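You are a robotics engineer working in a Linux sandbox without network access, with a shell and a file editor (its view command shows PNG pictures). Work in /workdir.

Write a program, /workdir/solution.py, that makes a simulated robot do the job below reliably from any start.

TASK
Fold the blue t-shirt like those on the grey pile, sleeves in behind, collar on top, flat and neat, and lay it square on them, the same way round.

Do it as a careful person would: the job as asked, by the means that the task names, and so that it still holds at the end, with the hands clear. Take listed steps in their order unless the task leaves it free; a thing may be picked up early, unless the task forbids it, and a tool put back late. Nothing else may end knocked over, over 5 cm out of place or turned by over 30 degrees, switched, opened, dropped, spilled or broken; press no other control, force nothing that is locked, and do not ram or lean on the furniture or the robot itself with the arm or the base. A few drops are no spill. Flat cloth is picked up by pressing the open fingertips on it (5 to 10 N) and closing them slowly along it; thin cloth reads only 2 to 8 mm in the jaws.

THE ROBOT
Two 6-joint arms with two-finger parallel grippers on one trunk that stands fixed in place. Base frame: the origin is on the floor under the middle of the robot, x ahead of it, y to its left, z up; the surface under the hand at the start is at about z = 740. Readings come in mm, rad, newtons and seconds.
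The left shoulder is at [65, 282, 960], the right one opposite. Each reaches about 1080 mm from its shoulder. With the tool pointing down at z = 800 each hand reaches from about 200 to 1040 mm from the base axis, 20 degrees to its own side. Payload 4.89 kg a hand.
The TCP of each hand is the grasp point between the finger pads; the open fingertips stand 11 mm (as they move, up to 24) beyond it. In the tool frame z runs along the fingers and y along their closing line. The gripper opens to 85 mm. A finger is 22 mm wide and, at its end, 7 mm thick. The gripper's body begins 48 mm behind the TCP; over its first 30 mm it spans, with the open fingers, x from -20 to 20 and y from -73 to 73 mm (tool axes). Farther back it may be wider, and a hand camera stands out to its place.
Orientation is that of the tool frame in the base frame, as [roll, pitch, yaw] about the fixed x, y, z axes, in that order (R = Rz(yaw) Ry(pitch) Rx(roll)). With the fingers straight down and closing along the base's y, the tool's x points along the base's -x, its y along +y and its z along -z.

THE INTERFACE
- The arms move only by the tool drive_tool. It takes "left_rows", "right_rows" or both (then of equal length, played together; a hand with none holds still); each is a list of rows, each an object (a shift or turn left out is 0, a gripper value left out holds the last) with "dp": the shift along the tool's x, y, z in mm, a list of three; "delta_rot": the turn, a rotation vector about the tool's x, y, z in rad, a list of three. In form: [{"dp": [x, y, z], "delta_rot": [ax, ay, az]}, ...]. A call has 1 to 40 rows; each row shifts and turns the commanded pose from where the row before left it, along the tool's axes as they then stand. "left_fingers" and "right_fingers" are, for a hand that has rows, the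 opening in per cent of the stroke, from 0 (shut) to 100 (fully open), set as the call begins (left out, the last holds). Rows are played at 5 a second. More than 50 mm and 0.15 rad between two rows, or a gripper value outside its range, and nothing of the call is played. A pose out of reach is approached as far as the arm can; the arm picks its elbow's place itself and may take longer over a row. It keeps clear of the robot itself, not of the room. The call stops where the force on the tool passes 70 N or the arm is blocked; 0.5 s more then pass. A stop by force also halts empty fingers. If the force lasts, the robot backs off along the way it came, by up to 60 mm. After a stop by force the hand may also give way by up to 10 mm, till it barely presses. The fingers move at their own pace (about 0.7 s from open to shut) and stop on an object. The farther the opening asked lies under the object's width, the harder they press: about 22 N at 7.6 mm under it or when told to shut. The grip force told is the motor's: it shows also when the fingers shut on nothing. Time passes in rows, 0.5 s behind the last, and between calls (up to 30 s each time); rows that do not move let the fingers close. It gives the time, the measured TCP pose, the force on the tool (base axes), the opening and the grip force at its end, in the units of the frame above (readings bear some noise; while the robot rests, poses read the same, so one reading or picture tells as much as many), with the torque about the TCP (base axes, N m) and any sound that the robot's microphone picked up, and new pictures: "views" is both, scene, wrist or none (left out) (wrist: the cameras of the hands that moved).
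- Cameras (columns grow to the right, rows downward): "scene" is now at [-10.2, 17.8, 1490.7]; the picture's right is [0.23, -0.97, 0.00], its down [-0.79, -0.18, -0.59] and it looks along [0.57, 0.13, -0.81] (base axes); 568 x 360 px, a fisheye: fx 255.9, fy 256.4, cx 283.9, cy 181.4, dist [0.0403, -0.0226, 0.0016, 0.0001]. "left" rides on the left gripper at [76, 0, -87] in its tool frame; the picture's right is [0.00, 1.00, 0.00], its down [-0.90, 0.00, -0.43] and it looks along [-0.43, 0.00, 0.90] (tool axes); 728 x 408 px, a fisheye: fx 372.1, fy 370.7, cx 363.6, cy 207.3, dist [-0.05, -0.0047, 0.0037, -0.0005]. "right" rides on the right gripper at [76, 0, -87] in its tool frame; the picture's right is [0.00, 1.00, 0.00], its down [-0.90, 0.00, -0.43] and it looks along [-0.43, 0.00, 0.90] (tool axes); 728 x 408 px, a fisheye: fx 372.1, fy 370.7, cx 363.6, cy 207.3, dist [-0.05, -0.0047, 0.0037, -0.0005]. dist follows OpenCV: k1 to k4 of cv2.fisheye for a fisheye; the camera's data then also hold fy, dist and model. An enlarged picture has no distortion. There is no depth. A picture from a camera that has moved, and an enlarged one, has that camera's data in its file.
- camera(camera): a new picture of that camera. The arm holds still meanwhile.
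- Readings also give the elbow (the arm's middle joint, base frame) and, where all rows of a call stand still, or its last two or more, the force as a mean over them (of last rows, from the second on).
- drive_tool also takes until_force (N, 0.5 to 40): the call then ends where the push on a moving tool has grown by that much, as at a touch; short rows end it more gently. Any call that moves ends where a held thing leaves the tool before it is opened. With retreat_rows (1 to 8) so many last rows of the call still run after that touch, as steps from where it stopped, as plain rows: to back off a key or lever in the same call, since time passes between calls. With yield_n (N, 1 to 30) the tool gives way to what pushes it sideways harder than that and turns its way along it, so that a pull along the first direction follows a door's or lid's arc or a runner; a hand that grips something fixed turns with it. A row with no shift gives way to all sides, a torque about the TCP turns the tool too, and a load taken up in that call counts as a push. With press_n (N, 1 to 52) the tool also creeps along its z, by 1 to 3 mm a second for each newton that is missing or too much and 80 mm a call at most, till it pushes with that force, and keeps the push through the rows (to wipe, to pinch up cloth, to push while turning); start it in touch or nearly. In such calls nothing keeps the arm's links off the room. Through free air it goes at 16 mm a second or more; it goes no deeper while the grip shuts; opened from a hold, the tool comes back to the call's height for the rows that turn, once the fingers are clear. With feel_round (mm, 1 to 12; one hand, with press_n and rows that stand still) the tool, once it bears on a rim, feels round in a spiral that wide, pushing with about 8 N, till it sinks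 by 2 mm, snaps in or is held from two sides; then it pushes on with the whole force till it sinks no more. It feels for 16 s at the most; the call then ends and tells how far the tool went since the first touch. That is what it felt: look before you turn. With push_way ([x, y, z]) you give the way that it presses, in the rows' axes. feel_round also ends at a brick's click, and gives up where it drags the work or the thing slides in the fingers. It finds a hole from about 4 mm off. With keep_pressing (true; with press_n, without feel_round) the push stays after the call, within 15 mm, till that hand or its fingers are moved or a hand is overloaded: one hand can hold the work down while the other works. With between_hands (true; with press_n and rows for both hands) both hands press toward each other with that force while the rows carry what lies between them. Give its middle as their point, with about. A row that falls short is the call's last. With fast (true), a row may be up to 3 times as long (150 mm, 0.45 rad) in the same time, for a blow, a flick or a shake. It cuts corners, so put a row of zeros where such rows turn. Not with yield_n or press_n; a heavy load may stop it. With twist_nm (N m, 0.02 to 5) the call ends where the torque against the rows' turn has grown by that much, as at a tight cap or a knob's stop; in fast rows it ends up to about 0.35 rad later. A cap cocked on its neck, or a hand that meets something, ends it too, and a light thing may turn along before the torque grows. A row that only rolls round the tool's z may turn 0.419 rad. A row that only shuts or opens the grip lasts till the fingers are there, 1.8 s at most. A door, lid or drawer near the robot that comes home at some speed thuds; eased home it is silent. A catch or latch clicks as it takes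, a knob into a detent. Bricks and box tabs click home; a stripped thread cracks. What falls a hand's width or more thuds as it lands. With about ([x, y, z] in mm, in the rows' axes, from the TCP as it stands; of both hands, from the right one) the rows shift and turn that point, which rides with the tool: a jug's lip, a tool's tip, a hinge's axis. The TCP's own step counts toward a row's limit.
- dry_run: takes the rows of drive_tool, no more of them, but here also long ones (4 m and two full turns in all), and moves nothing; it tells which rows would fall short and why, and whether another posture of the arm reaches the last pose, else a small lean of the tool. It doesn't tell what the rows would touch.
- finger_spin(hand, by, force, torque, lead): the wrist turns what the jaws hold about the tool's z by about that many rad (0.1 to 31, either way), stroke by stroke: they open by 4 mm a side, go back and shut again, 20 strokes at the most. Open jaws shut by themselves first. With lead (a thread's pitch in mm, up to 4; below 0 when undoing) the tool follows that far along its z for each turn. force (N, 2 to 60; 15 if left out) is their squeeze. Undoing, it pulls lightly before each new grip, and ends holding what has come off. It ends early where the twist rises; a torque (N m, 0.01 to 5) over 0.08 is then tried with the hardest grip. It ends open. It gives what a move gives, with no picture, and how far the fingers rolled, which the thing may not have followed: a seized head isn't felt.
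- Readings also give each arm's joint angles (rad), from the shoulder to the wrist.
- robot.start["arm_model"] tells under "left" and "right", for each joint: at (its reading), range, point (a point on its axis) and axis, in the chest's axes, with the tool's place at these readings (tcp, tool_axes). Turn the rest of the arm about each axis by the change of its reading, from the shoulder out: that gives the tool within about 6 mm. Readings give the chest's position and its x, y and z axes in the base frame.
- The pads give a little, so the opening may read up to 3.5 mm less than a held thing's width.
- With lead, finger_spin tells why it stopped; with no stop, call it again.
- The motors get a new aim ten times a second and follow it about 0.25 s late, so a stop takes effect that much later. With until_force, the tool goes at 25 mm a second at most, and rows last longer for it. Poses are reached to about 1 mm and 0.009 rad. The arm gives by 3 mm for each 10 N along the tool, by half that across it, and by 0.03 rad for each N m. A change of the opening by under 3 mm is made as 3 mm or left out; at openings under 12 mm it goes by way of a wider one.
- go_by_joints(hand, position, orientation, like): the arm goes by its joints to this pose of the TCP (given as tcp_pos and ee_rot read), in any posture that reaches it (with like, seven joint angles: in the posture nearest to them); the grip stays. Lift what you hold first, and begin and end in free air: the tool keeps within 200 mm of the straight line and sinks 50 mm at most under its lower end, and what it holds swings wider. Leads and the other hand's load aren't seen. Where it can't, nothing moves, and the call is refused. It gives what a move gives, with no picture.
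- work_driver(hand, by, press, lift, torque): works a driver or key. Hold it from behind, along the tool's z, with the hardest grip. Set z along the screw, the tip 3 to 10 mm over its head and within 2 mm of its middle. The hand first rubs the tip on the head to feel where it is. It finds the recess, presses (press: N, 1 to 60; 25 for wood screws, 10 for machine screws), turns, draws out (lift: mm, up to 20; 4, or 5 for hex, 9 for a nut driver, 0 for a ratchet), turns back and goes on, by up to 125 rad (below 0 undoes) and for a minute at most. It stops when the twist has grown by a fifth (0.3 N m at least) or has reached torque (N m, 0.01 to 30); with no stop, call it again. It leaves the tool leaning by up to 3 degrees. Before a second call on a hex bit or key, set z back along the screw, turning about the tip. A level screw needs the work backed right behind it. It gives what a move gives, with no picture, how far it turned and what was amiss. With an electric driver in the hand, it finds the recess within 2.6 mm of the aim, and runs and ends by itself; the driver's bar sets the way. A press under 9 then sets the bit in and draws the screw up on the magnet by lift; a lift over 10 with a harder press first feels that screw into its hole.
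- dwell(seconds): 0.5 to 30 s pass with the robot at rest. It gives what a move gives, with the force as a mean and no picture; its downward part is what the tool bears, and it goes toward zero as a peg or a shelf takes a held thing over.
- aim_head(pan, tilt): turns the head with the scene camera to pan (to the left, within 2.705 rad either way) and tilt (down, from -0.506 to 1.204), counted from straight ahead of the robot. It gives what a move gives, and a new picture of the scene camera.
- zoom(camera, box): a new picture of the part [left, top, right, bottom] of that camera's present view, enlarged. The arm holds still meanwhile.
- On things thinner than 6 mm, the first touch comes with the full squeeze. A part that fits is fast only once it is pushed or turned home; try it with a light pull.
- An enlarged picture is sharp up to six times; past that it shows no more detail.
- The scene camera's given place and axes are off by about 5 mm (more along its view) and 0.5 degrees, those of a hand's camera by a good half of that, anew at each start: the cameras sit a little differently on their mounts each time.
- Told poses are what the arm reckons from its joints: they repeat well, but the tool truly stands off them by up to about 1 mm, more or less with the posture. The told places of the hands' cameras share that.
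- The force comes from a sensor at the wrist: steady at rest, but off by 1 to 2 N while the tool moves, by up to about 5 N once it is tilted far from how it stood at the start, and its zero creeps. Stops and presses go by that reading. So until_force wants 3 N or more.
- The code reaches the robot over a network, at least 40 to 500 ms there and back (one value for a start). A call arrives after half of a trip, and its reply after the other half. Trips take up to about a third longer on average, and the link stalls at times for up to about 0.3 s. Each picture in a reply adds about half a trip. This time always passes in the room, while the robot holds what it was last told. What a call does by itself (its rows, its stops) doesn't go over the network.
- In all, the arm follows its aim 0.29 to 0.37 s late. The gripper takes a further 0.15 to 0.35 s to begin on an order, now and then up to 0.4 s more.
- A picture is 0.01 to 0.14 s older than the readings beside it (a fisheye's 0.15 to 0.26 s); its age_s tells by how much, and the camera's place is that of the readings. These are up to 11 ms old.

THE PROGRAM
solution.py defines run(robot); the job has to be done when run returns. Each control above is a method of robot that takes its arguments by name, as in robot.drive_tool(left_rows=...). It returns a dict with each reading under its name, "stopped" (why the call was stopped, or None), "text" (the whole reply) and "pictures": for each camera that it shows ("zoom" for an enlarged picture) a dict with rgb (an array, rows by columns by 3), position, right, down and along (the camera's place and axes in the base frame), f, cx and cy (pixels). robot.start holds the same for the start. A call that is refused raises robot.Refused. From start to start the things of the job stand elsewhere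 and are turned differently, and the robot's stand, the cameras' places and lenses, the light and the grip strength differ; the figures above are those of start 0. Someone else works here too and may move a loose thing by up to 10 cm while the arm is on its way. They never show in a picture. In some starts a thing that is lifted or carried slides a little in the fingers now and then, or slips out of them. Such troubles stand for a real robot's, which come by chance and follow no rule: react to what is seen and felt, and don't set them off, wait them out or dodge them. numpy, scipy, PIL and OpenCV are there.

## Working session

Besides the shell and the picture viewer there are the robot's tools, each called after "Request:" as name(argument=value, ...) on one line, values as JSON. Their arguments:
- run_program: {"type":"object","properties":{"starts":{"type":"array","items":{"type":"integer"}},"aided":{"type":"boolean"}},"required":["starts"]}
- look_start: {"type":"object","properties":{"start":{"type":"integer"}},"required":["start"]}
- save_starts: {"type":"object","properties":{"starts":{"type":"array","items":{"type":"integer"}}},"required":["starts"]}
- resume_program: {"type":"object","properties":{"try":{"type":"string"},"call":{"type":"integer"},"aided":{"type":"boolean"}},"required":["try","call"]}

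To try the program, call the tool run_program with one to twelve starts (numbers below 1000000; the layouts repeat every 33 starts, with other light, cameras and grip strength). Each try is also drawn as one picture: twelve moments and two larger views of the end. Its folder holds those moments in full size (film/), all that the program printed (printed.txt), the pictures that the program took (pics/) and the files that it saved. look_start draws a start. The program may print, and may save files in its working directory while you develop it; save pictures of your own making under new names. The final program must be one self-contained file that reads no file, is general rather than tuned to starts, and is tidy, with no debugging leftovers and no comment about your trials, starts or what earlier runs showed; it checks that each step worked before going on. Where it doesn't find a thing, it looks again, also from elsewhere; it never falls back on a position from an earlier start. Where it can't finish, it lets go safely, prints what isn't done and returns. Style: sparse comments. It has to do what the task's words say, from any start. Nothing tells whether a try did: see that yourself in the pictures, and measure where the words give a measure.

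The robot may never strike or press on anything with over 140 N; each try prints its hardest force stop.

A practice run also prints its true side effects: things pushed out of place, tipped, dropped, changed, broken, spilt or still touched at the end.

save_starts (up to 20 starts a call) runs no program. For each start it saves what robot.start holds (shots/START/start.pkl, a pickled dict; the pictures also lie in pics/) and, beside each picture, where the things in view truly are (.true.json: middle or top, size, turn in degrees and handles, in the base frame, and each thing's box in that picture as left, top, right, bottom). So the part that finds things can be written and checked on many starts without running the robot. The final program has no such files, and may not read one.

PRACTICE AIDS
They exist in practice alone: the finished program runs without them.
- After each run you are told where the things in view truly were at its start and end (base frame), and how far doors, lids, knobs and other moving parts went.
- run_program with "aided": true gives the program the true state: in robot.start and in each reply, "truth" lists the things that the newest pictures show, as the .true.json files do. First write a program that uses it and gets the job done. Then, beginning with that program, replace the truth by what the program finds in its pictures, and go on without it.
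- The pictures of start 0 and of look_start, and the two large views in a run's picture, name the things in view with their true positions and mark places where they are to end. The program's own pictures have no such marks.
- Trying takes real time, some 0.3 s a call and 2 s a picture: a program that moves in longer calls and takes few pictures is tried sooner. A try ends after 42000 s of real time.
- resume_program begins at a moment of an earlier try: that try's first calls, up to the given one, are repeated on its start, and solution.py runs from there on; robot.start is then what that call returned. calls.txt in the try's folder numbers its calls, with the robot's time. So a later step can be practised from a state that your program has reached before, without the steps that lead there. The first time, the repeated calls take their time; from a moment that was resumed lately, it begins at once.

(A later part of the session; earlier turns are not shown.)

```bash
cd /workdir/dev && cat vis.py room.py
```

```text
def project(picture, points):
    """Pixel coordinates of base-frame points, and which of them the picture shows."""
    d = np.asarray(points, np.float32) - np.asarray(picture["position"], np.float32)
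    x, y, z = (d @ np.asarray(picture[k], np.float32) for k in ("right", "down", "along"))
    if picture.get("model") == "fisheye":
        r = np.maximum(np.hypot(x, y), 1e-6)
        t = np.arctan2(r, z)
        k1, k2, k3, k4 = (float(k) for k in picture["dist"])
        t2 = t * t
        scale = t * (1 + t2 * (k1 + t2 * (k2 + t2 * (k3 + t2 * k4)))) / r
        ahead = t < 1.0
    else:
        scale = 1 / np.maximum(z, 1.0)
        ahead = z > 1
    u = float(picture["cx"]) + float(picture["f"]) * x * scale
    v = float(picture["cy"]) + float(picture.get("fy", picture["f"])) * y * scale
    rows, columns = picture["rgb"].shape[:2]
    return u, v, ahead & (u > 1) & (v > 1) & (u < columns - 2) & (v < rows - 2)


def disc(radius):
    size = 2 * max(1, int(round(radius))) + 1
    return cv2.getStructuringElement(cv2.MORPH_ELLIPSE, (size, size))


class Plan:
    """A picture seen from straight above on the plane of height z; rows run along x, columns along y."""

    def __init__(self, picture, low, high, z, cell=2.0, balls=None):
        self.low, self.cell, self.z = np.array(low, float), cell, z
        xs, ys = (np.arange(low[i], high[i], cell, dtype=np.float32) for i in (0, 1))
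        self.xy = np.stack(np.meshgrid(xs, ys, indexing="ij"), -1)
        points = np.dstack([self.xy, np.full(self.xy.shape[:2], z, np.float32)])
        u, v, self.seen = project(picture, points)
        if balls is not None:
            rays = points[::4, ::4] - np.asarray(picture["position"], np.float32)
            rays /= np.linalg.norm(rays, axis=2, keepdims=True)
            to = (balls[0] - picture["position"]).astype(np.float32)
            touch = np.sqrt(np.maximum((to**2).sum(1) - (balls[1] + 8)**2, 0))
            hidden = (rays @ to.T > touch).any(2)
            self.seen &= ~hidden.repeat(4, 0).repeat(4, 1)[:len(xs), :len(ys)]
        self.rgb = cv2.remap(picture["rgb"], u, v, cv2.INTER_LINEAR)
        logs = np.log(cv2.GaussianBlur(self.rgb.astype(np.float32), (0, 0), 1.0) + 4)
        yellow = (logs[..., 0] + logs[..., 1]) / 2 - logs[..., 2]
        self.light = logs[..., 1] - (np.percentile(logs[..., 1][self.seen], 88) if self.seen.any() else 0)
        central = np.broadcast_to(np.hanning(len(ys)) + 0.1, yellow.shape)
        counts, edges = np.histogram(yellow, 120, (-0.3, 0.9), weights=central * (self.seen & (self.light > -0.35)))
        # Yellowness against the table top: about -0.2 on the grey shirts and -0.5 on the blue one.
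        self.tint = np.where(self.seen, yellow - edges[np.argmax(ndimage.gaussian_filter1d(counts * 1.0, 1.5))], 0)

    def index(self, xy):
        return (np.asarray(xy) - self.low) / self.cell

    def read(self, layer, xy):
        index = np.moveaxis(self.index(xy), -1, 0)
        values = ndimage.map_coordinates(layer, index.reshape(2, -1), order=1, mode="nearest", output=float)
        return values.reshape(index.shape[1:])

    def patch(self, mask, thin, least):
        """The largest connected part of the mask, without threads and holes, if it has the least area."""
        labels, count = ndimage.label(cv2.morphologyEx(mask.astype(np.uint8), cv2.MORPH_OPEN, disc(thin / self.cell)))
        sizes = np.bincount(labels.ravel())[1:]
        if not count or sizes.max() * self.cell**2 < least:
            return None
        return ndimage.binary_fill_holes(labels == 1 + np.argmax(sizes))

    def blue(self, least=8000):
        core = (self.tint < -0.33) & (self.light < -0.3)
        rim = cv2.dilate(core.astype(np.uint8), disc(8 / self.cell)).astype(bool) & (self.tint < -0.25)
        mask = self.patch(rim, 3, least)
        return None if mask is None else Shape(self, mask)

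    def grey(self):
        mask = self.patch((self.tint < -0.1) & (self.tint > -0.28) & (self.light < -0.3), 9, 15000)
        return None if mask is None else Shape(self, mask)

    def distance(self, mask):
        """Signed distance from the mask."""
        out, inside = (cv2.distanceTransform(m.astype(np.uint8), cv2.DIST_L2, 5) for m in (~mask, mask))
        return np.minimum(out - inside, 1000) * self.cell


def resampled(polygon, step):
    """Points and outward normals at even steps round a polygon."""
    ring = np.vstack([polygon, polygon[:1]])
    if np.sum(ring[:-1, 0] * ring[1:, 1] - ring[1:, 0] * ring[:-1, 1]) < 0:
        ring = ring[::-1]
    run = np.r_[0, np.cumsum(np.linalg.norm(np.diff(ring, axis=0), axis=1))]
    points = np.stack([np.interp(np.arange(0, run[-1], step), run, ring[:, i]) for i in (0, 1)], 1)
    tangents = np.roll(points, -2, 0) - np.roll(points, 2, 0)
    return points, tangents[:, ::-1] * [1, -1] / np.maximum(np.linalg.norm(tangents, axis=1, keepdims=True), 1e-6)


class Shape:
    """A silhouette on a plan, with those parts of its outline that are real edges."""

    STEP = 4.0

    def __init__(self, plan, mask):
        self.plan, self.mask = plan, mask
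        self.inside = plan.xy[mask]
        self.area, self.centre = mask.sum() * plan.cell**2, self.inside.mean(0)
        ring = max(cv2.findContours(mask.astype(np.uint8), cv2.RETR_EXTERNAL, cv2.CHAIN_APPROX_NONE)[0], key=len)
        ring = ndimage.gaussian_filter1d(ring[:, 0, ::-1] * plan.cell + plan.low, 1.2, axis=0, mode="wrap")
        points, normals = resampled(ring, self.STEP)
        real = plan.read(np.pad(plan.seen[2:-2, 2:-2], 2).astype(np.float32), points + 6 * normals) > 0.99
        self.points, self.normals = (points + plan.cell / 2 * normals)[real], normals[real]

    def sharpness(self, points, radius=50):
        kernel = disc(radius / self.plan.cell).astype(np.float32)
        return 1 - 2 * self.plan.read(cv2.filter2D(self.mask.astype(np.float32), -1, kernel / kernel.sum()), points)

    def inward(self, tip, radius=50):
        return unit(self.inside[np.linalg.norm(self.inside - tip, axis=1) < radius].mean(0) - tip)

    def ends(self):
        apart = spatial.distance.cdist(self.points, self.points)
        return self.points[list(np.unravel_index(np.argmax(apart), apart.shape))]

    def tip(self, xy, outward, within):
        """The point near xy that stands out farthest; None where no such edge shows."""
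        d = self.points - xy
        near = (np.linalg.norm(d, axis=1) < within) & (self.normals @ outward > 0.3)
        return self.points[near][np.argmax((d @ outward - 0.3 * np.abs(d @ across(outward)))[near])] if near.any() else None

    def edge(self, xy, direction, within=45):
        """How far beyond xy the edge that faces the direction lies; nan where there is none."""
        d = self.points - xy
        near = (np.abs(d @ across(direction)) < 9) & (np.abs(d @ direction) < within) & (self.normals @ direction > 0.3)
        return float(np.median(d[near] @ direction)) if near.any() else np.nan


def votes(model, normals, weights, shape, angle, cell=8.0):
    """The shift at which most of the turned model lies on the outline, and its count."""
    i, j = np.nonzero(spun(normals, angle) @ shape.normals[::2].T > 0.97)
    if not len(i):
        return 0.0, np.zeros(2)
    shifts = shape.points[::2][j] - spun(model, angle)[i]
    low = shifts.min(0)
    bins = ((shifts - low) / cell).astype(int)
    size = bins.max(0) + 1
    counts = np.bincount(bins[:, 0] * size[1] + bins[:, 1], weights[i], minlength=size.prod()).reshape(size).astype(np.float32)
    counts = cv2.GaussianBlur(counts, (0, 0), 0.9, borderType=cv2.BORDER_CONSTANT)
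    return float(counts.max()), low + (np.array(np.unravel_index(counts.argmax(), counts.shape)) + 0.5) * cell


def settle(model, normals, shape, shift, angle, turning=True):
    """Draws the model onto the outline; gives its shift, its angle and each point's distance from it."""
    tree = spatial.cKDTree(np.hstack([shape.points, 25 * shape.normals]))
    for scale in (16, 12, 9, 7, 5, 5, 5):
        p, n = spun(model, angle), spun(normals, angle)
        gap, j = tree.query(np.hstack([p + shift, 25 * n]))
        weight = 1 / (1 + (gap / scale)**2)**2
        rows = np.c_[n, turning * (p[:, 0] * n[:, 1] - p[:, 1] * n[:, 0]) / 300]
        miss = np.sum((shape.points[j] - p - shift) * n, axis=1)
        step = np.linalg.solve(rows.T * weight @ rows + 3 * np.eye(3), rows.T @ (weight * miss))
        shift, angle = shift + step[:2], angle + step[2] / 300
    return shift, angle, tree.query(np.hstack([spun(model, angle) + shift, 25 * spun(normals, angle)]))[0]


def first_rim(coords, profile, seed, direction):
    """Where the table's wooden rim first shows on a tint profile, going out from the seed."""
    order = np.flatnonzero(direction * (coords - seed) > 0)[::direction]
    rise = profile[order] - ndimage.median_filter(profile[order], 25, origin=12, mode="nearest")
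    hits = np.flatnonzero((rise > 0.04) & (profile[order] > 0.04))
    return float(coords[order[hits[0]]]) + 12 * direction if len(hits) else None


def table_edges(plan, seed):
    xs, ys = plan.xy[:, 0, 0], plan.xy[0, :, 1]
    band = np.percentile(plan.tint[:, np.abs(ys - seed[1]) < 400], 70, axis=1)
    return first_rim(xs, band, seed[0], -1), first_rim(xs, band, seed[0], 1)


class Folded:
    """A folded shirt's middle, the direction of its collar end, its width and its length."""

    def __init__(self, shape, collar=None):
        turns = np.exp(4j * np.arctan2(shape.normals[:, 1], shape.normals[:, 0]))
        mean = turns.mean()
        for _ in range(2):
            mean = turns[np.abs(np.angle(turns / mean)) < 0.9].mean()
        axes = [way(np.angle(mean) / 4 + k * np.pi / 2) for k in range(4)]
        ends = [self.extent(shape, a) for a in axes]
        centre = axes[0] * (ends[0] - ends[2]) / 2 + axes[1] * (ends[1] - ends[3]) / 2
        first = int(ends[1] + ends[3] > ends[0] + ends[2])
        k = max((first, first + 2), key=lambda k: self.neck(shape, centre, axes[k])) if collar is None else int(np.argmax(axes @ collar))
        self.collar, self.notch, self.shape = axes[k], self.neck(shape, centre, axes[k]), shape
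        self.width = ends[k - 1] + ends[k - 3]
        # The neck points stand out beyond the rest of the collar end.
        top, bottom = ends[k] + 17, -ends[k - 2]
        self.length = top - bottom
        self.centre = centre + self.collar * ((top + bottom) / 2 - centre @ self.collar)

    @staticmethod
    def extent(shape, axis):
        facing = shape.normals @ axis > 0.8
        return float(np.median(shape.points[facing] @ axis)) if facing.any() else float(np.max(shape.points @ axis))

    @staticmethod
    def neck(shape, centre, axis):
        along, aside = (shape.points - centre) @ axis, np.abs((shape.points - centre) @ across(axis))
        middle, points, shoulders = (along[(aside >= a) & (aside < b)].max(initial=0) for a, b in ((0, 25), (55, 95), (115, 135)))
        return points - (middle + shoulders) / 2

    def at(self, aside, along):
        return self.centre + np.multiply.outer(along, self.collar) + np.multiply.outer(aside, across(self.collar))


# Half of the flat shirt's outline: down from the neck points, and aside from its middle.
HALF = np.array([[24, 0], [22, 25], [15, 52], [0, 75], [22, 100], [58, 205], [159, 370], [298, 298], [281, 252], [690, 245], [690, 0]], float)
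OUTLINE = np.vstack([HALF, HALF[-2:0:-1] * [1, -1]])
LENGTH = HALF[-1, 0]
STATIONS = np.arange(80.0, 660.0, 38.0)


class Pattern:
    """The flat shirt's outline, laid on a silhouette where it fits best."""

    MODEL, NORMALS = resampled(OUTLINE, 6.0)
    # The neck and the sleeves' ends tell more than the long straight edges do.
    WEIGHTS = np.select([MODEL[:, 0] < 32, np.abs(MODEL[:, 1]) > 260, MODEL[:, 0] < 290], [3.0, 1.6, 1.0], 0.6)

    def __init__(self, shape, guess=None):
        self.shape = shape
        if guess is None:
            angles = np.radians(np.arange(0, 360, 3))
            found = [votes(self.MODEL[::2], self.NORMALS[::2], self.WEIGHTS[::2], shape, a) for a in angles]
            counts = np.array([f[0] for f in found])
            peaks = np.flatnonzero(counts == ndimage.maximum_filter1d(counts, 5, mode="wrap"))
            guesses = [(found[k][1], angles[k]) for k in peaks[np.argsort(-counts[peaks])][:8]]
        else:
            guesses = [(guess.origin, guess.angle)]
        fits = [settle(self.MODEL, self.NORMALS, shape, *g) for g in guesses]
        self.origin, self.angle, self.gaps = max(fits, key=self.merit)
        self.down = way(self.angle)
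        self.trusted = self.merit((self.origin, self.angle, self.gaps)) > 0.36 and shape.area > 165e3

    def merit(self, fit):
        sample = spun(self.shape.inside[::len(self.shape.inside) // 300 + 1] - fit[0], -fit[1])
        outside = np.mean([cv2.pointPolygonTest(OUTLINE.astype(np.float32), tuple(map(float, p)), True) < -15 for p in sample])
        return np.average(fit[2] < 11, weights=self.WEIGHTS) - 0.5 * outside

    def at(self, down, aside):
        return self.origin + spun(np.stack(np.broadcast_arrays(down, aside), -1), self.angle)

    def share(self, down=(-9, 999), aside=(-999, 999), within=12):
        """How much of that part of the outline shows in the silhouette."""
        d, a = self.MODEL.T
        return float(np.mean(self.gaps[(d > down[0]) & (d < down[1]) & (a > min(aside)) & (a < max(aside))] < within))

    def lies_open(self, side):
        """Whether that side lies flat from the neck to the shoulder and round the hem corner."""
        parts = (((0, 62), (70, 185)), ((680, 999), (90, 235)), ((400, 680), (230, 270)))
        return all(self.share(down, np.multiply(aside, side), 14) > 0.7 for down, aside in parts)

    def widths(self, side):
        """How far the silhouette reaches to that side, from the shoulder down to the hem."""
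        down, aside = spun(self.shape.points - self.origin, -self.angle).T
        return np.array([np.max(side * aside[np.abs(down - d) < 20], initial=0) for d in STATIONS])

    def neck_seam(self, picture):
        """How clearly the picture shows the deep neck seam that only the front has."""
        down, aside = np.mgrid[0:200, -130:130]
        u, v, _ = project(picture, np.dstack([self.at(down, aside), np.full(down.shape, self.shape.plan.z)]))
        grey = np.log(cv2.remap(picture["rgb"], u, v, cv2.INTER_CUBIC).mean(2, dtype=np.float32) + 4)
        lines = cv2.GaussianBlur(grey, (0, 0), 3.0) - cv2.GaussianBlur(grey, (0, 0), 1.0)
        lines = np.clip(lines / (1.5 * np.median(np.abs(lines[60:])) + 1e-6), -2, 3)
        t, wide, deep, skew = np.meshgrid(np.linspace(-1.05, 1.05, 60), np.arange(70, 92, 3), np.arange(62, 106, 1.5),
                                          np.arange(-24, 25, 3), indexing="ij")
        curves = [10 + deep * np.cos(t), 130 + wide * np.sin(t) + skew * np.cos(t)]
        return float(ndimage.map_coordinates(lines, curves, order=1).mean(0).max())


    """A step did not go as planned, and a new look has to decide what comes next."""


class Hopeless(Exception):
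    """The job cannot be finished."""


class Room:
    """What the head camera tells about the table and the things on it."""

    def __init__(self, robot, body):
        self.robot, self.body = robot, body
        self.error = np.zeros(2)
        self.near = self.far = self.pile = self.plan = None

    def picture(self, reply, camera="scene"):
        picture = reply["pictures"][camera]
        return dict(picture, position=np.asarray(picture["position"], float) + at(self.error, 0))

    def hidden(self):
        return tuple(map(np.concatenate, zip(*(self.body.balls(h, self.body.now[h]) for h in HANDS))))

    def survey(self):
        """Finds the blue shirt, turns the head to it and finds the table's edges."""
        pan = self.robot.start["head pan, tilt"][0]
        for pan in (pan, 0.0, -0.6, 0.6):
            scene = self.picture(self.robot.aim_head(pan=float(pan), tilt=0.87))
            shirt = Plan(scene, (150, -1300), (1350, 1300), TABLE, 4.0, self.hidden()).blue()
            if shirt is None:
                continue
            pan = heading(shirt.centre + [100, -30])
            scene = self.picture(self.robot.aim_head(pan=float(pan), tilt=0.87))
            self.middle = float(shirt.centre[1])
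            plan = Plan(scene, (100, self.middle - 600), (1350, self.middle + 600), TABLE, 4.0, self.hidden())
            self.near, self.far = table_edges(plan, shirt.centre)
            if self.near is not None and self.far is not None and self.far - self.near > 450:
                return scene
        raise Hopeless("the blue shirt or the table was not found")

    def whole(self, z):
        return Plan(self.scene, (self.near, self.middle - 950), (self.far + 30, self.middle + 950), z, 4.0, self.hidden())

    def close(self, points, z, margin=70):
        """An enlarged plan of the place that the points cover."""
        low, high = points.min(0) - margin, points.max(0) + margin
        ring = points[cv2.convexHull(points.astype(np.float32), returnPoints=False)[:, 0]]
        ring = (ring[:, None] + margin * way(np.arange(8) * np.pi / 4).T).reshape(-1, 2)
        u, v, _ = project(self.scene, np.c_[ring, np.full(len(ring), z)])
        rows, columns = self.scene["rgb"].shape[:2]
        box = [max(0, u.min()), max(0, v.min()), min(columns - 1, u.max()), min(rows - 1, v.max())]
        self.zoom = self.picture(self.robot.zoom(camera="scene", box=[int(c) for c in box]), "zoom")
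        return Plan(self.zoom, (max(low[0], self.near), low[1]), high, z, 2.0, self.hidden())

    def update(self, scene):
        self.scene = scene
        plan = self.plan = self.whole(PILE_TOP - 17)
        grey = plan.grey()
        if grey is not None:
            pile = Folded(grey)
            if abs(pile.width - WIDTH) < 45 and abs(pile.length - FOLDED) < 55 and grey.area > 0.8 * WIDTH * FOLDED:
                self.pile = pile
        pile = np.zeros(plan.seen.shape, np.uint8) if grey is None else grey.mask.astype(np.uint8)
        if self.pile is not None:
            corners = self.pile.at(np.array([1, 1, -1, -1]) * WIDTH / 2, np.array([1, -1, -1, 1]) * (FOLDED / 2 - 8))
            cv2.fillConvexPoly(pile, plan.index(corners)[:, ::-1].round().astype(np.int32), 1)
        self.from_pile = plan.distance(pile > 0)
        high = self.whole(TUB_TOP - 5)
        cloth = cv2.dilate((high.tint < -0.13).astype(np.uint8) & (high.light < -0.4), disc(7)) > 0
        other = (ndimage.uniform_filter(high.tint, 3) < -0.036) & ~cloth & (high.xy[..., 0] < self.far - 125)
        other = cv2.morphologyEx(other.astype(np.uint8), cv2.MORPH_OPEN, disc(7))
        # The wall shows through behind the tub, so its far part is taken as continued.
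        other = ndimage.maximum_filter1d(other, 21, axis=0, origin=10)
        self.from_other = plan.distance(other > 0) - 10

    def clearance(self, xy):
        return np.minimum(self.plan.read(self.from_pile, xy), self.plan.read(self.from_other, xy))

    def ground(self, xy):
        return PILE_TOP if self.plan.read(self.from_pile, xy) < 0 else TABLE

    @property
    def right(self):
        return min(-600.0, (self.middle - 450 if self.pile is None else self.pile.centre[1]) - 260)

    def off_walls(self, centres, radii, margin=8.0):
        if self.far is None:
            return True
        x, y = centres[:, 0], centres[:, 1]
        return not np.any((x + radii > self.far - margin) | ((y - radii < self.right + margin) & (x > 250)))

    def clear(self, centres, radii):
        """Whether the balls keep off the walls, the table and what stands on it."""
        under = centres[:, 2] - radii
        if not self.off_walls(centres, radii, 18.0) or under.min() < TABLE + 2:
            return False
        for layer, top in ((self.from_pile, PILE_TOP + 4), (self.from_other, TUB_TOP + 4)):
            low = under < top
            if low.any() and np.any(self.plan.read(layer, centres[low, :2]) < radii[low]):
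                return False
        return True
```

```bash
cd /workdir/dev && cat prim.py
```

```text
# A place to pinch, the heading of the closing line, the play in that heading, and for a point of cloth its direction.
Spot = namedtuple("Spot", "xy line slack outward", defaults=(0.0, None))


class Hands:
    """Moves of one hand or both, checked against the reach, the room and each other."""

    PARKED = {"left": pose([420, 380, 1270], 0.0), "right": pose([380, -330, 1270], 0.0)}
    HOVER, INSET = 210.0, 21.0

    def __init__(self, robot):
        self.robot = robot
        self.body = Body(robot)
        self.room = Room(robot, self.body)
        self.holding = set()
        self.doubts = self.misses = 0

    def fits(self, hand, v, spare=12.0):
        return self.body.reaches(hand, v, spare) and self.room.clear(*self.body.balls(hand, v))

    def apart(self, poses, by=12.0):
        return len(poses) < 2 or self.body.gap(poses) > by

    def free(self, legs, start=None):
        paths = self.body.paths(legs, start)
        poses = [dict(zip(paths, each)) for each in zip(*paths.values())]
        return all(all(self.fits(h, v, 2.0) for h, v in p.items()) and self.apart(p, 5.0) for p in poses)

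    def held(self, hand, tip, yaw, least=0.0):
        """The pose for the fingertips at tip that leans least, outward or inward."""
        toward = self.body.arms[hand].bearing(tip)
        for lean in (*np.arange(least, 1.25, 0.1), *-np.arange(0.1 - least, 0.75, 0.1)):
            v = tipped(tip, yaw, lean, toward)
            if self.fits(hand, v):
                return v
        return None

    def poses(self, places, height, yaws):
        """Poses for fingertips at these places, leaning away from each other as far as they must."""
        for least in (0.0, 0.25, 0.5, 0.75):
            poses = {h: self.held(h, at(xy, TABLE + height), yaws[h], least) for h, xy in places.items()}
            if any(v is None for v in poses.values()):
                return None
            if self.apart(poses, 15.0):
                return poses
        return None

    def legs(self, yaws, *ways):
        """Turns (fingertip places, height, twist, leg options) into legs; None if one is out of reach."""
        legs = []
        for places, height, twist, options in ways:
            poses = self.poses(places, height, {h: yaws[h] + twist for h in places})
            if poses is None:
                return None
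            legs.append(dict(poses, **options))
        return legs

    def pinching(self, hand, spot, opening=42.0, above=5.0, prefer=None):
        """Poses on the spot that have both fingertips level, the best first."""
        own = self.body.arms[hand].bearing(spot.xy)
        prefer = own + 0.4 * SIDE[hand] if prefer is None else prefer
        ground = self.room.ground(spot.xy)
        options = []
        for off in np.arange(-6, 7) * 0.26:
            for yaw in own + wrap(spot.line + off + np.array([-0.5, 0.5]) * np.pi - own):
                fingers = spot.xy + np.outer([-1, 1], across(way(yaw))) * (opening / 2 + 4)
                if abs(off) > spot.slack or abs(yaw - own) > 2.8 or fingers[:, 0].min() < self.room.near + 4:
                    continue
                if ground > TABLE or self.room.clearance(fingers).min() > 6:
                    options += [(abs(off) + 0.8 * abs(lean) + 0.2 * abs(yaw - prefer), yaw, lean) for lean in np.arange(-6, 7) * 0.12]
        for _, yaw, lean in sorted(options):
            v = tipped(at(spot.xy, ground + above + 11 * abs(np.sin(lean))), yaw, lean, yaw, opening)
            if self.fits(hand, v, 8.0) and self.fits(hand, v + [0, 0, 50, 0, 0, 0], 2.0):
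                yield v

    def grips(self, spots, **how):
        """The ways to pinch all spots at once, each as the poses over them and on them."""
        options = [list(enumerate(islice(self.pinching(h, spot, **how), 20))) for h, spot in spots.items()]
        for choice in sorted(product(*options), key=lambda each: sum(rank for rank, _ in each)):
            low = {h: v for h, (_, v) in zip(spots, choice)}
            hover = self.apart(low) and self.poses({h: s.xy for h, s in spots.items()}, self.HOVER, {h: v[3] for h, v in low.items()})
            if hover and self.free([hover], raised(low, 50)):
                yield hover, low

    def go(self, *legs, **options):
        b = self.body
        paths = b.paths(legs)
        if len(paths) == 1:
            self.make_way(paths)
        if not all(self.room.off_walls(*b.balls(h, v), 0.0) for h, path in paths.items() for v in path):
            raise Again("the way is not clear")
        if not b.play(paths, **options) and "until_force" not in options:
            raise Again(b.state["stopped"])
        if any(b.read(h, "gripper_width") < 0.7 for h in self.holding):
            self.misses += 1
            raise Again("the shirt slipped from the fingers")

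    def make_way(self, paths):
        b = self.body
        (hand, path), = paths.items()
        idle = other(hand)
        for out in (0, 120, 240, 360):
            v = b.now[idle] + [0, out * SIDE[idle], out / 4, 0, 0, 0]
            if min(b.gap({hand: p, idle: v}) for p in path) > 35:
                break
        if out and idle not in self.holding and self.fits(idle, v):
            b.play(b.paths([{idle: v}]))

    def park(self, *legs, **options):
        """Takes both hands out of the head camera's view; returns its picture."""
        self.body.play(self.body.paths([*legs, self.PARKED]), views="scene", **options)
        return self.room.picture(self.body.state)

    def pinch(self, spots, grip, shape, opening=42.0):
        """Pinches the cloth after checking its place with the hand cameras; returns the fingertips' places."""
        b, (hover, low) = self.body, grip
        self.go(hover, {"rows": 1}, views="wrist", **{h + "_fingers": opening / 0.85 for h in low})
        shifts = {h: self.misplaced(b.state["pictures"][h], shape, spot) for h, spot in spots.items()}
        self.doubts = self.doubts + 1 if any(s is None for s in shifts.values()) else 0
        if self.doubts % 2:
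            raise Again("the shirt is not where it was seen")
        low = {h: v if shifts[h] is None else v + [*shifts[h], 0, 0, 0, 0] for h, v in low.items()}
        if not all(self.fits(h, v, 0.0) for h, v in low.items()):
            low = next(self.grips({h: s._replace(xy=s.xy + low[h][:2] - grip[1][h][:2]) for h, s in spots.items()}, opening=opening), grip)[1]
        flat = [s for h, s in shifts.items() if s is not None and spots[h].outward is None]
        if flat:
            self.room.error += np.mean(flat, 0)
        self.go(raised(low, 50), dict(raised(low, 20), speed=300), dict(low, speed=120))
        for _ in range(3):
            self.go({**{h: b.now[h] for h in low}, "rows": 3}, press_n=V['press'])
            if all(b.read(h, "force")[2] > 3 for h in low):
                break
        self.holding = set(low)
        if V['regrip'] == 'two':
            self.holding = set()
            self.go({**{h: b.now[h] for h in low}, "rows": 4}, press_n=V['press'], **{h + "_fingers": 5 for h in low})
            self.holding = set(low)
        self.go({**{h: b.now[h] for h in low}, "rows": 1 if V['regrip'] == 'two' else 4}, press_n=V['press'], **{h + "_fingers": 0 for h in low})
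        held = {h: b.tip(h)[:2] for h in low}
        if V['regrip'] == 'again':
            self.go(raised({h: b.now[h] for h in low}, 6), {"rows": 1}, **{h + "_fingers": 0 for h in low})
        if V['regrip'] == 'late':
            self.go(raised({h: b.now[h] for h in low}, 8))
            self.go({h: b.now[h] for h in low}, **{h + "_fingers": 0 for h in low})
        return held

    def misplaced(self, picture, shape, spot):
        """By how much the spot has to shift, as a hand camera sees the cloth; None if it looks different."""
        clear_of_fingers = dict(picture, rgb=picture["rgb"][:int(0.56 * len(picture["rgb"]))])
        seen = Plan(clear_of_fingers, spot.xy - 200, spot.xy + 200, shape.plan.z).blue(400)
        if seen is None or len(seen.points) < 12:
            return None
        if spot.outward is not None:
            tip = seen.tip(spot.xy, spot.outward, 75)
            shift = None if tip is None else tip + (self.INSET + 8 * (self.misses % 3)) * seen.inward(tip) - spot.xy
            log('   tip', shift)
            return shift
        shift, _, gaps = settle(seen.points, seen.normals, shape, np.zeros(2), 0.0, turning=False)
        log('   reg', -shift, len(gaps), np.mean(gaps < 9).round(2))
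        return -shift if np.mean(gaps < 9) > 0.45 and np.linalg.norm(shift) < 32 else None

    def let_go(self, opening=32.0):
        here = {h: self.body.now[h] for h in self.holding}
        self.holding = set()
        up = {h: self.lifted(h, v, 130) for h, v in here.items()}
        return self.park(dict(here, rows=3), dict(raised(here, 30), speed=150), up, **{h + "_fingers": opening / 0.85 for h in here})

    def lifted(self, hand, v, by):
        """The pose that much higher, drawn in where it would be out of reach."""
        inward = -way(self.body.arms[hand].bearing(v))
        for back in range(0, 200, 20):
            up = v + [*(back * inward), by, 0, 0, 0]
            if self.body.reaches(hand, up, 4.0):
                return up
        return v + [0, 0, by, 0, 0, 0]
```

```bash
cd /workdir/dev && cat job.py dbg.py x1.py mk.sh
```

```text
class Job(Hands):
    # Distances from an arm's base between which a hand can pinch upright, and up to which it can leaning.
    NEAREST, UPRIGHT, LEANING = 335.0, 885.0, 995.0

    def look(self, scene=None, z=TABLE + 3):
        room = self.room
        room.update(self.park() if scene is None else scene)
        shirt = room.whole(z).blue()
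        if shirt is None:
            room.update(room.survey())
            shirt = room.whole(z).blue()
        self.shirt = shirt and room.close(shirt.inside, z).blue()
        if self.shirt is None:
            raise Hopeless("the blue shirt is not to be seen on the table")
        snap(self, 'look')

    def shows_front(self, pattern):
        self.room.close(pattern.at(np.array([0, 0, 200, 200]), np.array([-130, 130, 130, -130])), TABLE, 10)
        score = pattern.neck_seam(self.room.zoom)
        log('   seam', round(score, 2))
        return score > 0.9

    def point(self, tip):
        inward = self.shirt.inward(tip)
        return Spot(tip + self.INSET * inward, heading(across(inward)), np.pi / 2, -inward)

    def line_out(self):
        """Hangs the shirt from one point and lays it in a line; its farthest corner then ends the line."""
        shirt = self.shirt
        merit = 40 * np.minimum(shirt.normals @ unit(-shirt.centre) + 0.3, 0) + 70 * shirt.sharpness(shirt.points)
        for hand in sorted(HANDS, key=lambda h: SIDE[h] * (-150 - shirt.centre[1])):
            legs = self.plan_line(hand)
            for i in np.argsort(-merit)[::3] if legs else ():
                spots = {hand: self.point(shirt.points[i])}
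                for grip in self.grips(spots, above=8.0):
                    self.pinch(spots, grip, shirt)
                    self.go({hand: self.lifted(hand, self.body.now[hand], 90), "speed": 250}, *legs)
                    return self.look(self.let_go())
        raise Hopeless("the shirt lies out of reach")

    def plan_line(self, hand):
        room, length = self.room, 660.0
        xs, ys = np.arange(max(room.near + 150, 400), room.near + 350, 30), room.middle + np.arange(-300, 400, 25)
        middles = np.stack(np.meshgrid(xs, ys), -1).reshape(-1, 2)
        clearance = room.clearance(middles[:, None] + np.outer(np.linspace(-1, 1, 15), [0, length / 2 + 40])).min(1)
        cost = 0.1 * np.abs(middles - [room.near + 190, room.middle + 60]) @ [1, 0.5] - np.minimum(clearance, 80)
        for middle in middles[np.argsort(cost)][:60]:
            ends = {h: middle + [0, SIDE[h] * length / 2] for h in HANDS}
            if not any(self.grips({h: Spot(xy, 0.0, 0.6) for h, xy in ends.items()})):
                continue
            for first, last in ((ends[hand], ends[other(hand)]), (ends[other(hand)], ends[hand])):
                legs = self.legs({hand: self.body.arms[hand].bearing(middle)}, ({hand: first}, 720, 0, {"speed": 550}),
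                                 ({hand: first}, 720, 0, {"rows": 2}), ({hand: last + 0.12 * (first - last)}, 60, 0, {"speed": 450}),
                                 ({hand: last}, 10, 0, {"speed": 300}))
                if legs:
                    return legs
        return None

    def placements(self, holds, marks, aim):
        """Places on the table for two hands, the best first.

        Holds and marks lie ahead and to the left of a common middle, which should be near x = aim. A mark also
        has the clearance that it needs and may name the hand that has to reach it, from no farther than its last number.
        """
        room = self.room
        middles = np.stack(np.meshgrid(np.arange(aim - 180, aim + 181, 15), room.middle + np.arange(-350, 450, 10)), -1).reshape(-1, 2)
        found = []
        for angle in np.arange(-3, 4) * 0.06:
            cost = 0.15 * np.abs(middles[:, 0] - aim) + 90 * abs(angle)
            margin = np.full(len(middles), 40.0)
            for ahead, left, need, hand, reach in marks:
                xy = middles + spun([ahead, left], angle)
                spare = room.clearance(xy) - need
                margin = np.minimum(margin, spare)
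                cost += 1.5 * np.maximum(-spare, 0) + 2 * np.maximum(xy[:, 0] - room.far + (95 if hand else 20), 0)
                cost += 2 * np.maximum(room.near + need + 15 - xy[:, 0], 0)
                if hand:
                    r = np.linalg.norm(xy - self.body.arms[hand].base[:2], axis=1)
                    cost += 2 * (np.maximum(r - reach, 0) + np.maximum(self.NEAREST - r, 0) + np.maximum(room.right + 150 - xy[:, 1], 0))
            cost -= 0.4 * margin
            found += [(cost[k], {h: middles[k] + spun(holds[h], angle) for h in HANDS}) for k in np.argsort(cost)[:100:4]]
        return sorted(found, key=lambda each: each[0])

    def lay_out(self, spots, places, hang, going=1, span=None, longest=None):
        """Hangs the shirt from two spots and lays it down going away from the robot (1) or toward it (-1).

        With longest, the hands first draw the cloth taut. Returns whether there was a way to do it.
        """
        b = self.body

        def plan(low, held, span, widths):
            yaws = {h: low[h][3] - heading(held["left"] - held["right"]) for h in HANDS}
            for cost, ends in places(span)[:50]:
                along, middle = unit(ends["left"] - ends["right"]), (ends["left"] + ends["right"]) / 2
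                pair = lambda back, width: {h: middle + going * back * across(along) + SIDE[h] * width / 2 * along for h in HANDS}
                twist = heading(along)
                down = self.legs(yaws, (pair(90, span), 55, twist, {"speed": 400}), (pair(0, span), 8, twist, {"speed": 200}))
                for back in np.arange(min(hang + 70, middle[0] - 250 if going > 0 else 999), hang - 170, -30) if down else ():
                    up = self.legs(yaws, *((pair(back, w), hang + 30, twist, {"speed": 500}) for w in widths))
                    if up and self.free(down, up[0]):
                        log('   lay', going, round(cost), *ends.values(), 'back', round(back), 'lean', *[np.hypot(*l[h][4:]).round(1) for l in up + down for h in HANDS])
                        return up, down
            return None

        def first_plan(low, held):
            apart = np.linalg.norm(held["left"] - held["right"])
            return plan(low, held, span, (min(apart, span) - 20, longest)) if longest else plan(low, held, apart + 4, (apart + 4,))

        for grip in islice(self.grips(spots, above=8.0 if longest else 5.0), 3):
            planned = first_plan(grip[1], {h: s.xy for h, s in spots.items()})
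            if planned:
                break
        else:
            return False
        held = self.pinch(spots, grip, self.shirt)
        low = dict(b.now)
        up, down = first_plan(low, held) or planned
        self.go(dict({h: self.lifted(h, low[h], 80) for h in HANDS}, speed=250), up[0])
        if longest:
            self.go(dict({h: up[0][h] + [*(up[1][h][:2] - up[0][h][:2]), 0, 0, 0, 0] for h in HANDS}, speed=60), until_force=V['stretch'])
            span = np.linalg.norm(b.tip("left") - b.tip("right")) - 10
            log('   span', round(span))
            planned = plan(low, held, span, (span,))
            if planned is None:
                raise Again("no room to lay the shirt")
            up, down = planned
        self.go(up[0], {"rows": 1}, *down)
        self.look(self.let_go())
        return True

    def by_points(self, pair, span, hang):
        """Spreads the shirt from two points of its silhouette."""
        def places(span):
            holds = {h: (0, SIDE[h] * span / 2) for h in HANDS}
            marks = [(*holds[h], 50, h, self.LEANING) for h in HANDS]
            marks += [(-back, a, 20, None, 0) for back, wide in ((0, 150), (220, 250), (450, 130)) for a in (-wide, wide)]
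            return self.placements(holds, marks, np.clip(self.room.near + hang, 780, self.room.far - 100))

        left, right = sorted(pair, key=lambda xy: -xy[1])
        return any(self.lay_out(dict(zip(hands, (self.point(left), self.point(right)))), places, hang, 1, span, 860)
                   for hands in (HANDS, HANDS[::-1])[:1 + (left[1] - right[1] < 200)])

    def by_ends(self):
        """Takes the two ends of a shirt that lies in a line."""
        ends = self.shirt.ends()
        return np.linalg.norm(ends[0] - ends[1]) > 480 and self.by_points(ends, 770, 490)

    def by_corner(self):
        """Takes one end and the corner that stands out sideways; on the shirt these two are neighbours."""
        shirt, ends = self.shirt, self.shirt.ends()
        aside = np.abs((shirt.points - ends[0]) @ across(unit(ends[1] - ends[0])))
        best = np.argmax(aside + 150 * shirt.sharpness(shirt.points))
        corner = shirt.points[best]
        ends = sorted(ends, key=lambda xy: abs(np.linalg.norm(xy - corner) - 540))
        return aside[best] > 170 and any(self.by_points((corner, xy), 600, 620) for xy in ends if np.linalg.norm(xy - corner) > 250)

    def by_side(self, pattern, side, shoulder, hem, flip, open_side):
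        """Lays the shirt across the table from two spots on one side; what lies beyond them ends under it unless it flips."""
        holds = spun(np.array([shoulder.xy, hem.xy]) - pattern.origin, -pattern.angle) * [1, side]
        if hem.outward is not None:
            holds[1] = LENGTH - 22, 212
        order = HANDS if shoulder.xy[1] > hem.xy[1] else HANDS[::-1]
        for top, bottom in (order, order[::-1])[:1 + (abs(pattern.down[1]) < 0.5)]:
            going = side * SIDE[top] * (-1 if flip else 1)

            def places(span):
                middle = holds.mean(0)
                spot = lambda down, aside: (going * (aside - middle[1]), SIDE[bottom] * (down - middle[0]) * span / np.linalg.norm(holds[1] - holds[0]))
                marks = [(*spot(*xy), 32, h, self.LEANING) for h, xy in zip((top, bottom), holds)]
                marks += [(*spot(d, a), 32, h, self.UPRIGHT + 40) for h, d in ((top, 55), (bottom, 672)) for a in open_side]
                marks += [(*spot(d, a), 3, None, 0) for d, a in ((0, 75), (0, -75), (LENGTH, 143), (LENGTH, -220), *product((200, 450, LENGTH), (-100, 60)))]
                centre = max(self.room.near + (300 if going > 0 else 230), 540)
                return self.placements({top: spot(*holds[0]), bottom: spot(*holds[1])}, marks, centre + going * middle[1])

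            stretch = {} if hem.outward is None else {"span": np.linalg.norm(holds[1] - holds[0]), "longest": 680}
            log('   side', side, 'flip', flip, 'top', top, 'going', going, holds.round().tolist())
            if self.lay_out({top: shoulder, bottom: hem}, places, holds[0, 1] + 370, going, **stretch):
                return True
        return False

    def lay_again(self, pattern, flip):
        """Takes the better side by its shoulder and its hem corner, which lets the other side fall open."""
        for side in sorted((1, -1), key=lambda s: -pattern.share(aside=(75 * s, 400 * s))):
            corner = pattern.at(LENGTH, 245 * side)
            tip = self.shirt.tip(corner, unit(corner - pattern.at(400, 0)), 130)
            for aside in (185, 150, 230) if tip is not None else ():
                if pattern.share((0, 150), (side * (aside - 35), side * (aside + 35))) > 0.8:
                    xy = pattern.at(np.interp(aside, HALF[3:7, 1], HALF[3:7, 0]), side * aside)
                    xy = xy - pattern.down * (np.nan_to_num(self.shirt.edge(xy, -pattern.down)) - 24)
                    hem = self.point(tip)
                    line = heading(across(hem.xy - xy))
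                    if self.by_side(pattern, side, Spot(xy, line, 1.1), hem._replace(line=line), flip, (-143, -215)):
                        return True
        return False

    def fold_line(self, pattern, asides):
        """The spots on a lengthwise fold line next to the shoulder and to the hem."""
        spots = []
        for down, aside, out, inset in ((33, asides[0], -1, 22), (LENGTH, asides[1], 1, V['hem'])):
            xy = pattern.at(down, aside)
            xy = xy + out * pattern.down * (np.nan_to_num(self.shirt.edge(xy, out * pattern.down)) - inset)
            spots.append(Spot(xy, pattern.angle + np.pi / 2))
        return spots

    def fold_first(self, pattern):
        """Lifts the shirt by the fold line of a side that lies open and lays it with that side under it."""
        for side in sorted((1, -1), key=lambda s: -pattern.at(345, 200 * s)[0]):
            if pattern.lies_open(side) and self.by_side(pattern, side, *self.fold_line(pattern, [side * (WIDTH / 2 + V['take'])] * 2), False, (-143,)):
                return True
        return False

    def tuck(self, spots, toward, rise, above, shifts=(0,), opening=42.0):
        """Folds under: pinches the fold line at both ends, lifts it till the flap hangs and brings it back."""
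        lead = V['lead']

        def plan(low, held, shift):
            taut = {h: xy + V['taut'] * unit(xy - held[other(h)]) for h, xy in held.items()}
            by = lambda d: {h: xy + d * toward for h, xy in taut.items()}
            legs = self.legs({h: low[h][3] for h in HANDS}, (by(20), 30, 0, {"speed": 150}), (by(rise + 10 - shift), rise, 0, {"speed": 300}),
                             (by(rise + 10 - shift), rise, 0, {"rows": 2}), (by(rise - 20 - lead - shift), rise - 25, 0, {"speed": 200}),
                             (by(45 - lead - shift), 45, 0, {"speed": V['down']}), (by(V['end'] - shift), above + 3, 0, {"speed": 110}))
            return legs if legs and self.free(legs, low) else None

        order = HANDS if spots[0].xy[1] > spots[1].xy[1] else HANDS[::-1]
        for shift, hands in product(shifts, (order, order[::-1])):
            both = dict(zip(hands, spots))
            for grip in islice(self.grips(both, opening=opening, above=above), 6):
                legs = plan(grip[1], {h: s.xy for h, s in both.items()}, shift)
                if legs:
                    log('   tuck', *[s.xy for s in spots], hands, shift)
                    held = self.pinch(both, grip, self.shirt, opening)
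                    legs = plan(self.body.now, held, shift) or legs
                    self.go(*legs[:3], views="scene")
                    self.go(*legs[3:])
                    return self.let_go()
        raise Again("the fold is out of reach")

    def folded_side(self, pattern):
        """The side that lies folded under along its line while the other lies open."""
        for side in (1, -1):
            log('   widths', side, pattern.widths(side).round().astype(int), pattern.lies_open(side))
        return next((s for s in (1, -1) if np.abs(pattern.widths(s) - WIDTH / 2).max() < 24 and pattern.lies_open(-s)), None)

    def fold_second(self, pattern, first):
        edge = np.polyval(np.polyfit(STATIONS, pattern.widths(first), 1), [55, 672])
        asides = -first * (WIDTH / 2 + V['take'] - 0.7 * np.clip(edge - WIDTH / 2, -15, 15))
        self.look(self.tuck(self.fold_line(pattern, asides), first * across(pattern.down), V['rise'], 5.0, opening=V['open']), TABLE + 6)
        pattern = Pattern(self.shirt, pattern)
        snap(self, 'fit', pattern)
        self.folded_side(pattern)
        return pattern

    def cross_line(self, pattern):
        spots = []
        for side in (1, -1):
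            out = side * across(pattern.down)
            xy = pattern.at(FOLDED + V['take2'], side * WIDTH / 2)
            spots.append(Spot(xy + out * (np.nan_to_num(self.shirt.edge(xy, out, 70)) - V['edge2']), pattern.angle))
        return spots

    def fold_across(self, pattern):
        self.look(self.tuck(self.cross_line(pattern), -pattern.down, LENGTH - FOLDED + V['rise2'], 8.0, range(0, 330, 40), V['open2']), TABLE + 12)
        return Folded(self.shirt, -pattern.down)

    def carry_over(self, xy, collar, length, pile):
        """Hangs the packet from the middle of its fold and lays it on the pile, the collar end first."""
        b, hand = self.body, "right"
        twist = wrap(heading(collar) - heading(pile.collar))
        spots = {hand: Spot(xy, heading(collar))}
        top, hang, extra = PILE_TOP - TABLE, length - 20, V['extra']
        on_pile = lambda d: {hand: pile.at(0, 5 - FOLDED / 2 + d)}
        for grip, peel in product(islice(self.grips(spots, opening=V['open3'], above=14.0), 8), (300, 200, 100, 0)):
            over = {hand: xy + peel * collar}
            legs = self.legs({hand: grip[1][hand][3]}, ({hand: xy + 20 * collar}, 45, 0, {"speed": 150}), (over, hang + 10, 0, {"speed": 250}),
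                             (over, hang + top + 50, 0, {"speed": 200}), (on_pile(hang + extra + 20), hang + top + 50, -twist, {"speed": 250}),
                             (on_pile(hang + extra + 20), hang + top + 30, -twist, {"rows": 5}),
                             (on_pile(50 + extra), top + 55, -twist, {"speed": 200}), (on_pile(0), top + 14, -twist, {"speed": 100}))
            if legs and self.free(legs, grip[1]):
                log('   carry', peel, *[np.hypot(*l[hand][4:]).round(1) for l in legs])
                self.pinch(spots, grip, self.shirt, V['open3'])
                self.go(*legs[:3], views="scene")
                self.go(*legs[3:5], views="scene")
                self.go(*legs[5:], views="scene")
                return self.look(self.let_go(), PILE_TOP + 12)
        raise Again("the pile is out of reach")

    def spread(self):
        """Works on the shirt till it lies front up across the table with one side folded under."""
        lined, corners = False, 0
        for _ in range(V['spread']):
            shirt, pattern = self.shirt, Pattern(self.shirt)
            snap(self, 'fit', pattern)
            log('   merit', round(pattern.merit((pattern.origin, pattern.angle, pattern.gaps)), 2), 'area', round(shirt.area / 1000))
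            try:
                if pattern.trusted:
                    front, first = self.shows_front(pattern), self.folded_side(pattern)
                    if front and first and abs(pattern.down[1]) > 0.9:
                        return pattern, first
                    if (front and self.fold_first(pattern)) or self.lay_again(pattern, not front):
                        lined, corners = False, 0
                        continue
                if lined and self.by_ends():
                    lined = False
                elif shirt.area > 118e3 and corners < 2 and self.by_corner():
                    corners += 1
                else:
                    self.line_out()
                    lined, corners = True, 0
            except Again as trouble:
                log('AGAIN', trouble)
                lined = self.recover() or (lined and not self.holding)
        raise Hopeless("the shirt could not be spread flat")

    def recover(self):
        """Puts down what the hands still hold and looks again; returns whether the shirt was laid in a line."""
        b = self.body
        holding = [h for h in self.holding if b.read(h, "gripper_width") >= 0.7]
        legs = None
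        if holding and b.now[holding[0]][2] > TABLE + 150:
            hand = max(holding, key=lambda h: bool(self.plan_line(h)))
            idle, legs = other(hand), self.plan_line(hand)
            b.play(b.paths([{idle: b.now[idle], "rows": 3}, {idle: self.PARKED[idle] + [0, 200 * SIDE[idle], 0, 0, 0, 0]}]), **{idle + "_fingers": 50})
            self.holding = set()
            if legs:
                self.go(*legs)
        self.holding = {h for h in HANDS if b.now[h][2] < TABLE + 150}
        self.look(self.let_go(60.0) if self.holding else None)
        return bool(legs)


import time as _time, pickle as _pickle, glob as _glob, json as _json
np.set_printoptions(precision=2, suppress=True, linewidth=200, legacy='1.25')
_LOG = open('log.txt', 'a')


def log(*a):
    print(*a, file=_LOG, flush=True)


class Spy:
    def __init__(self, robot):
        self._r = robot; self.start = robot.start; self.Refused = robot.Refused; self.n = 0; self.t0 = _time.time(); self.truth = robot.start.get('truth')
    def __getattr__(self, name):
        f = getattr(self._r, name)
        def g(**kw):
            t = _time.time(); r = f(**kw); self.n += 1
            if r.get('truth'): self.truth = r['truth']
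            opt = {k: (len(v) if k.endswith('rows') else round(v, 2) if isinstance(v, float) else v) for k, v in kw.items()}
            s = f"#{self.n} {name} {opt} real {_time.time()-t:.0f}/{_time.time()-self.t0:.0f} clock {r.get('clock')}"
            for h in HANDS:
                if h + '_rows' in kw and h + '_tcp_pos' in r:
                    s += f"\n    {h} {r[h+'_tcp_pos']} F {r[h+'_force']} w {r[h+'_gripper_width']} g {r[h+'_finger_force']}"
            for line in r['text'].split('\n'):
                if 'joints allow' in line: continue
                if ':' not in line[:45] or 'stopped' in line or 'reach' in line or 'sound' in line or 'heard' in line or 'short' in line:
                    if name in ('drive_tool', 'dry_run'): s += '\n    ! ' + line[:300]
            for th in r.get('truth') or []:
                if 'own_corners' in th and name == 'drive_tool':
                    s += f"\n    T {[[int(x) for x in c] for c in th['own_corners']]} neck {[int(x) for x in th['neck']]} open {th['lies_open']} top {th['top_z']}"
            if r.get('pictures'):
                _pickle.dump({'pictures': r['pictures'], 'truth': r.get('truth'), 'state': {k: v for k, v in r.items() if k not in ('pictures', 'truth')}}, open(f'c{self.n:03d}_{name}.pkl', 'wb'))
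            log(s)
            return r
        return g
    def shirt(self):
        return [t for t in self.truth if 'blue' in t['name']][0]


def layout_of(start):
    tab = _json.load(open('/workdir/dev/layouts.json'))
    p = np.array(start['left_tcp_pos'] + start['right_tcp_pos'])
    return int(np.argmin([np.linalg.norm(p - np.array(v)) for v in tab]))


V = dict(press=7.0, regrip='again', stretch=3.0, hem=18, lead=15, taut=3, down=250, end=6, take=0, rise=225, rise2=0, open=42.0, take2=0, edge2=22, open2=42.0, inset=15, open3=50.0, extra=30, spread=8, how='T1')
_N = [0]


def snap(job, name, pattern=None):
    plan = job.shirt.plan; im = plan.rgb.copy(); im[~plan.seen] //= 3
    if pattern is not None:
        for p, g in zip(pattern.at(*pattern.MODEL.T), pattern.gaps):
            cv2.circle(im, tuple(plan.index(p)[::-1].round().astype(int).tolist()), 1, (0, 255, 0) if g < 12 else (255, 0, 0), -1)
    else:
        _N[0] += 1
        _pickle.dump(dict(zoom=job.room.zoom, scene=job.room.scene, truth=job.robot.truth, error=job.room.error, call=job.robot.n), open(f'v{_N[0]:02d}.pkl', 'wb'))
    log('SNAP', _N[0], name, 'error', job.room.error)
    cv2.imwrite(f'v{_N[0]:02d}.png', im[::-1, ::-1, ::-1])


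def top_view(job, name):
    pile = job.room.pile
    if pile is None: return
    v = job.held('right', at(pile.centre, TABLE + 430), heading(pile.collar) + np.pi / 2)
    if v is not None:
        job.go({'right': v}, {'rows': 2}, views='wrist', right_fingers=100); log('TOPVIEW', name)


def run(robot):
    robot = Spy(robot); s = layout_of(robot.start)
    V.update(VARIANTS.get(s, {})); log('V', V)
    job = Job(robot)
    try:
        job.body.play(job.body.paths([job.PARKED]))
        job.look(job.room.survey())
        pile = job.room.pile
        top_view(job, 'pile')
        pattern = job.fold_second(*job.spread())
        pile = job.room.pile
        log('PILE', pile.centre, pile.collar, 'STRIP at call', robot.n)
        if V['how'] == 'T1':
            packet = job.fold_across(pattern)
            log('PACKET', packet.centre, packet.collar, round(packet.width), round(packet.length), round(packet.notch), 'at call', robot.n)
            job.carry_over(packet.at(0, V['inset'] - packet.length / 2), packet.collar, packet.length, pile)
        else:
            job.doubts = 1; job.carry_over(pattern.at(FOLDED, 0), -pattern.down, FOLDED, pile)
        packet = Folded(job.shirt, pile.collar)
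        log('PLACED', packet.centre, packet.collar, packet.width, packet.length, packet.notch)
        job.room.pile = pile
        top_view(job, 'placed')
        print('done')
    except (Again, Hopeless) as e:
        log('END', repr(e)); print(repr(e))


VARIANTS = {
    0: dict(), 4: dict(regrip='two', lead=0, inset=8), 6: dict(regrip='late', inset=25, open3=60.0), 8: dict(how='T2', open3=42.0),
    9: dict(regrip='two', inset=30, open3=42.0, open2=54.0), 10: dict(regrip='late', rise=180, open2=32.0), 19: dict(down=150, extra=60, edge2=12), 12: dict(regrip='two', rise=250, inset=20, open3=80.0),
    13: dict(regrip='late', how='T2', open3=70.0), 14: dict(rise=200, rise2=-30, edge2=35), 16: dict(regrip='two', lead=30, rise2=30), 2: dict(regrip='late', inset=0, open3=60.0)}
#!/bin/sh
cd /workdir/dev; cat core.py body.py vis.py room.py prim.py job.py dbg.py $1 > ../solution.py; cat core.py body.py vis.py room.py prim.py job.py > lib.py; echo "log=snap=lambda *a:None" >> lib.py
```

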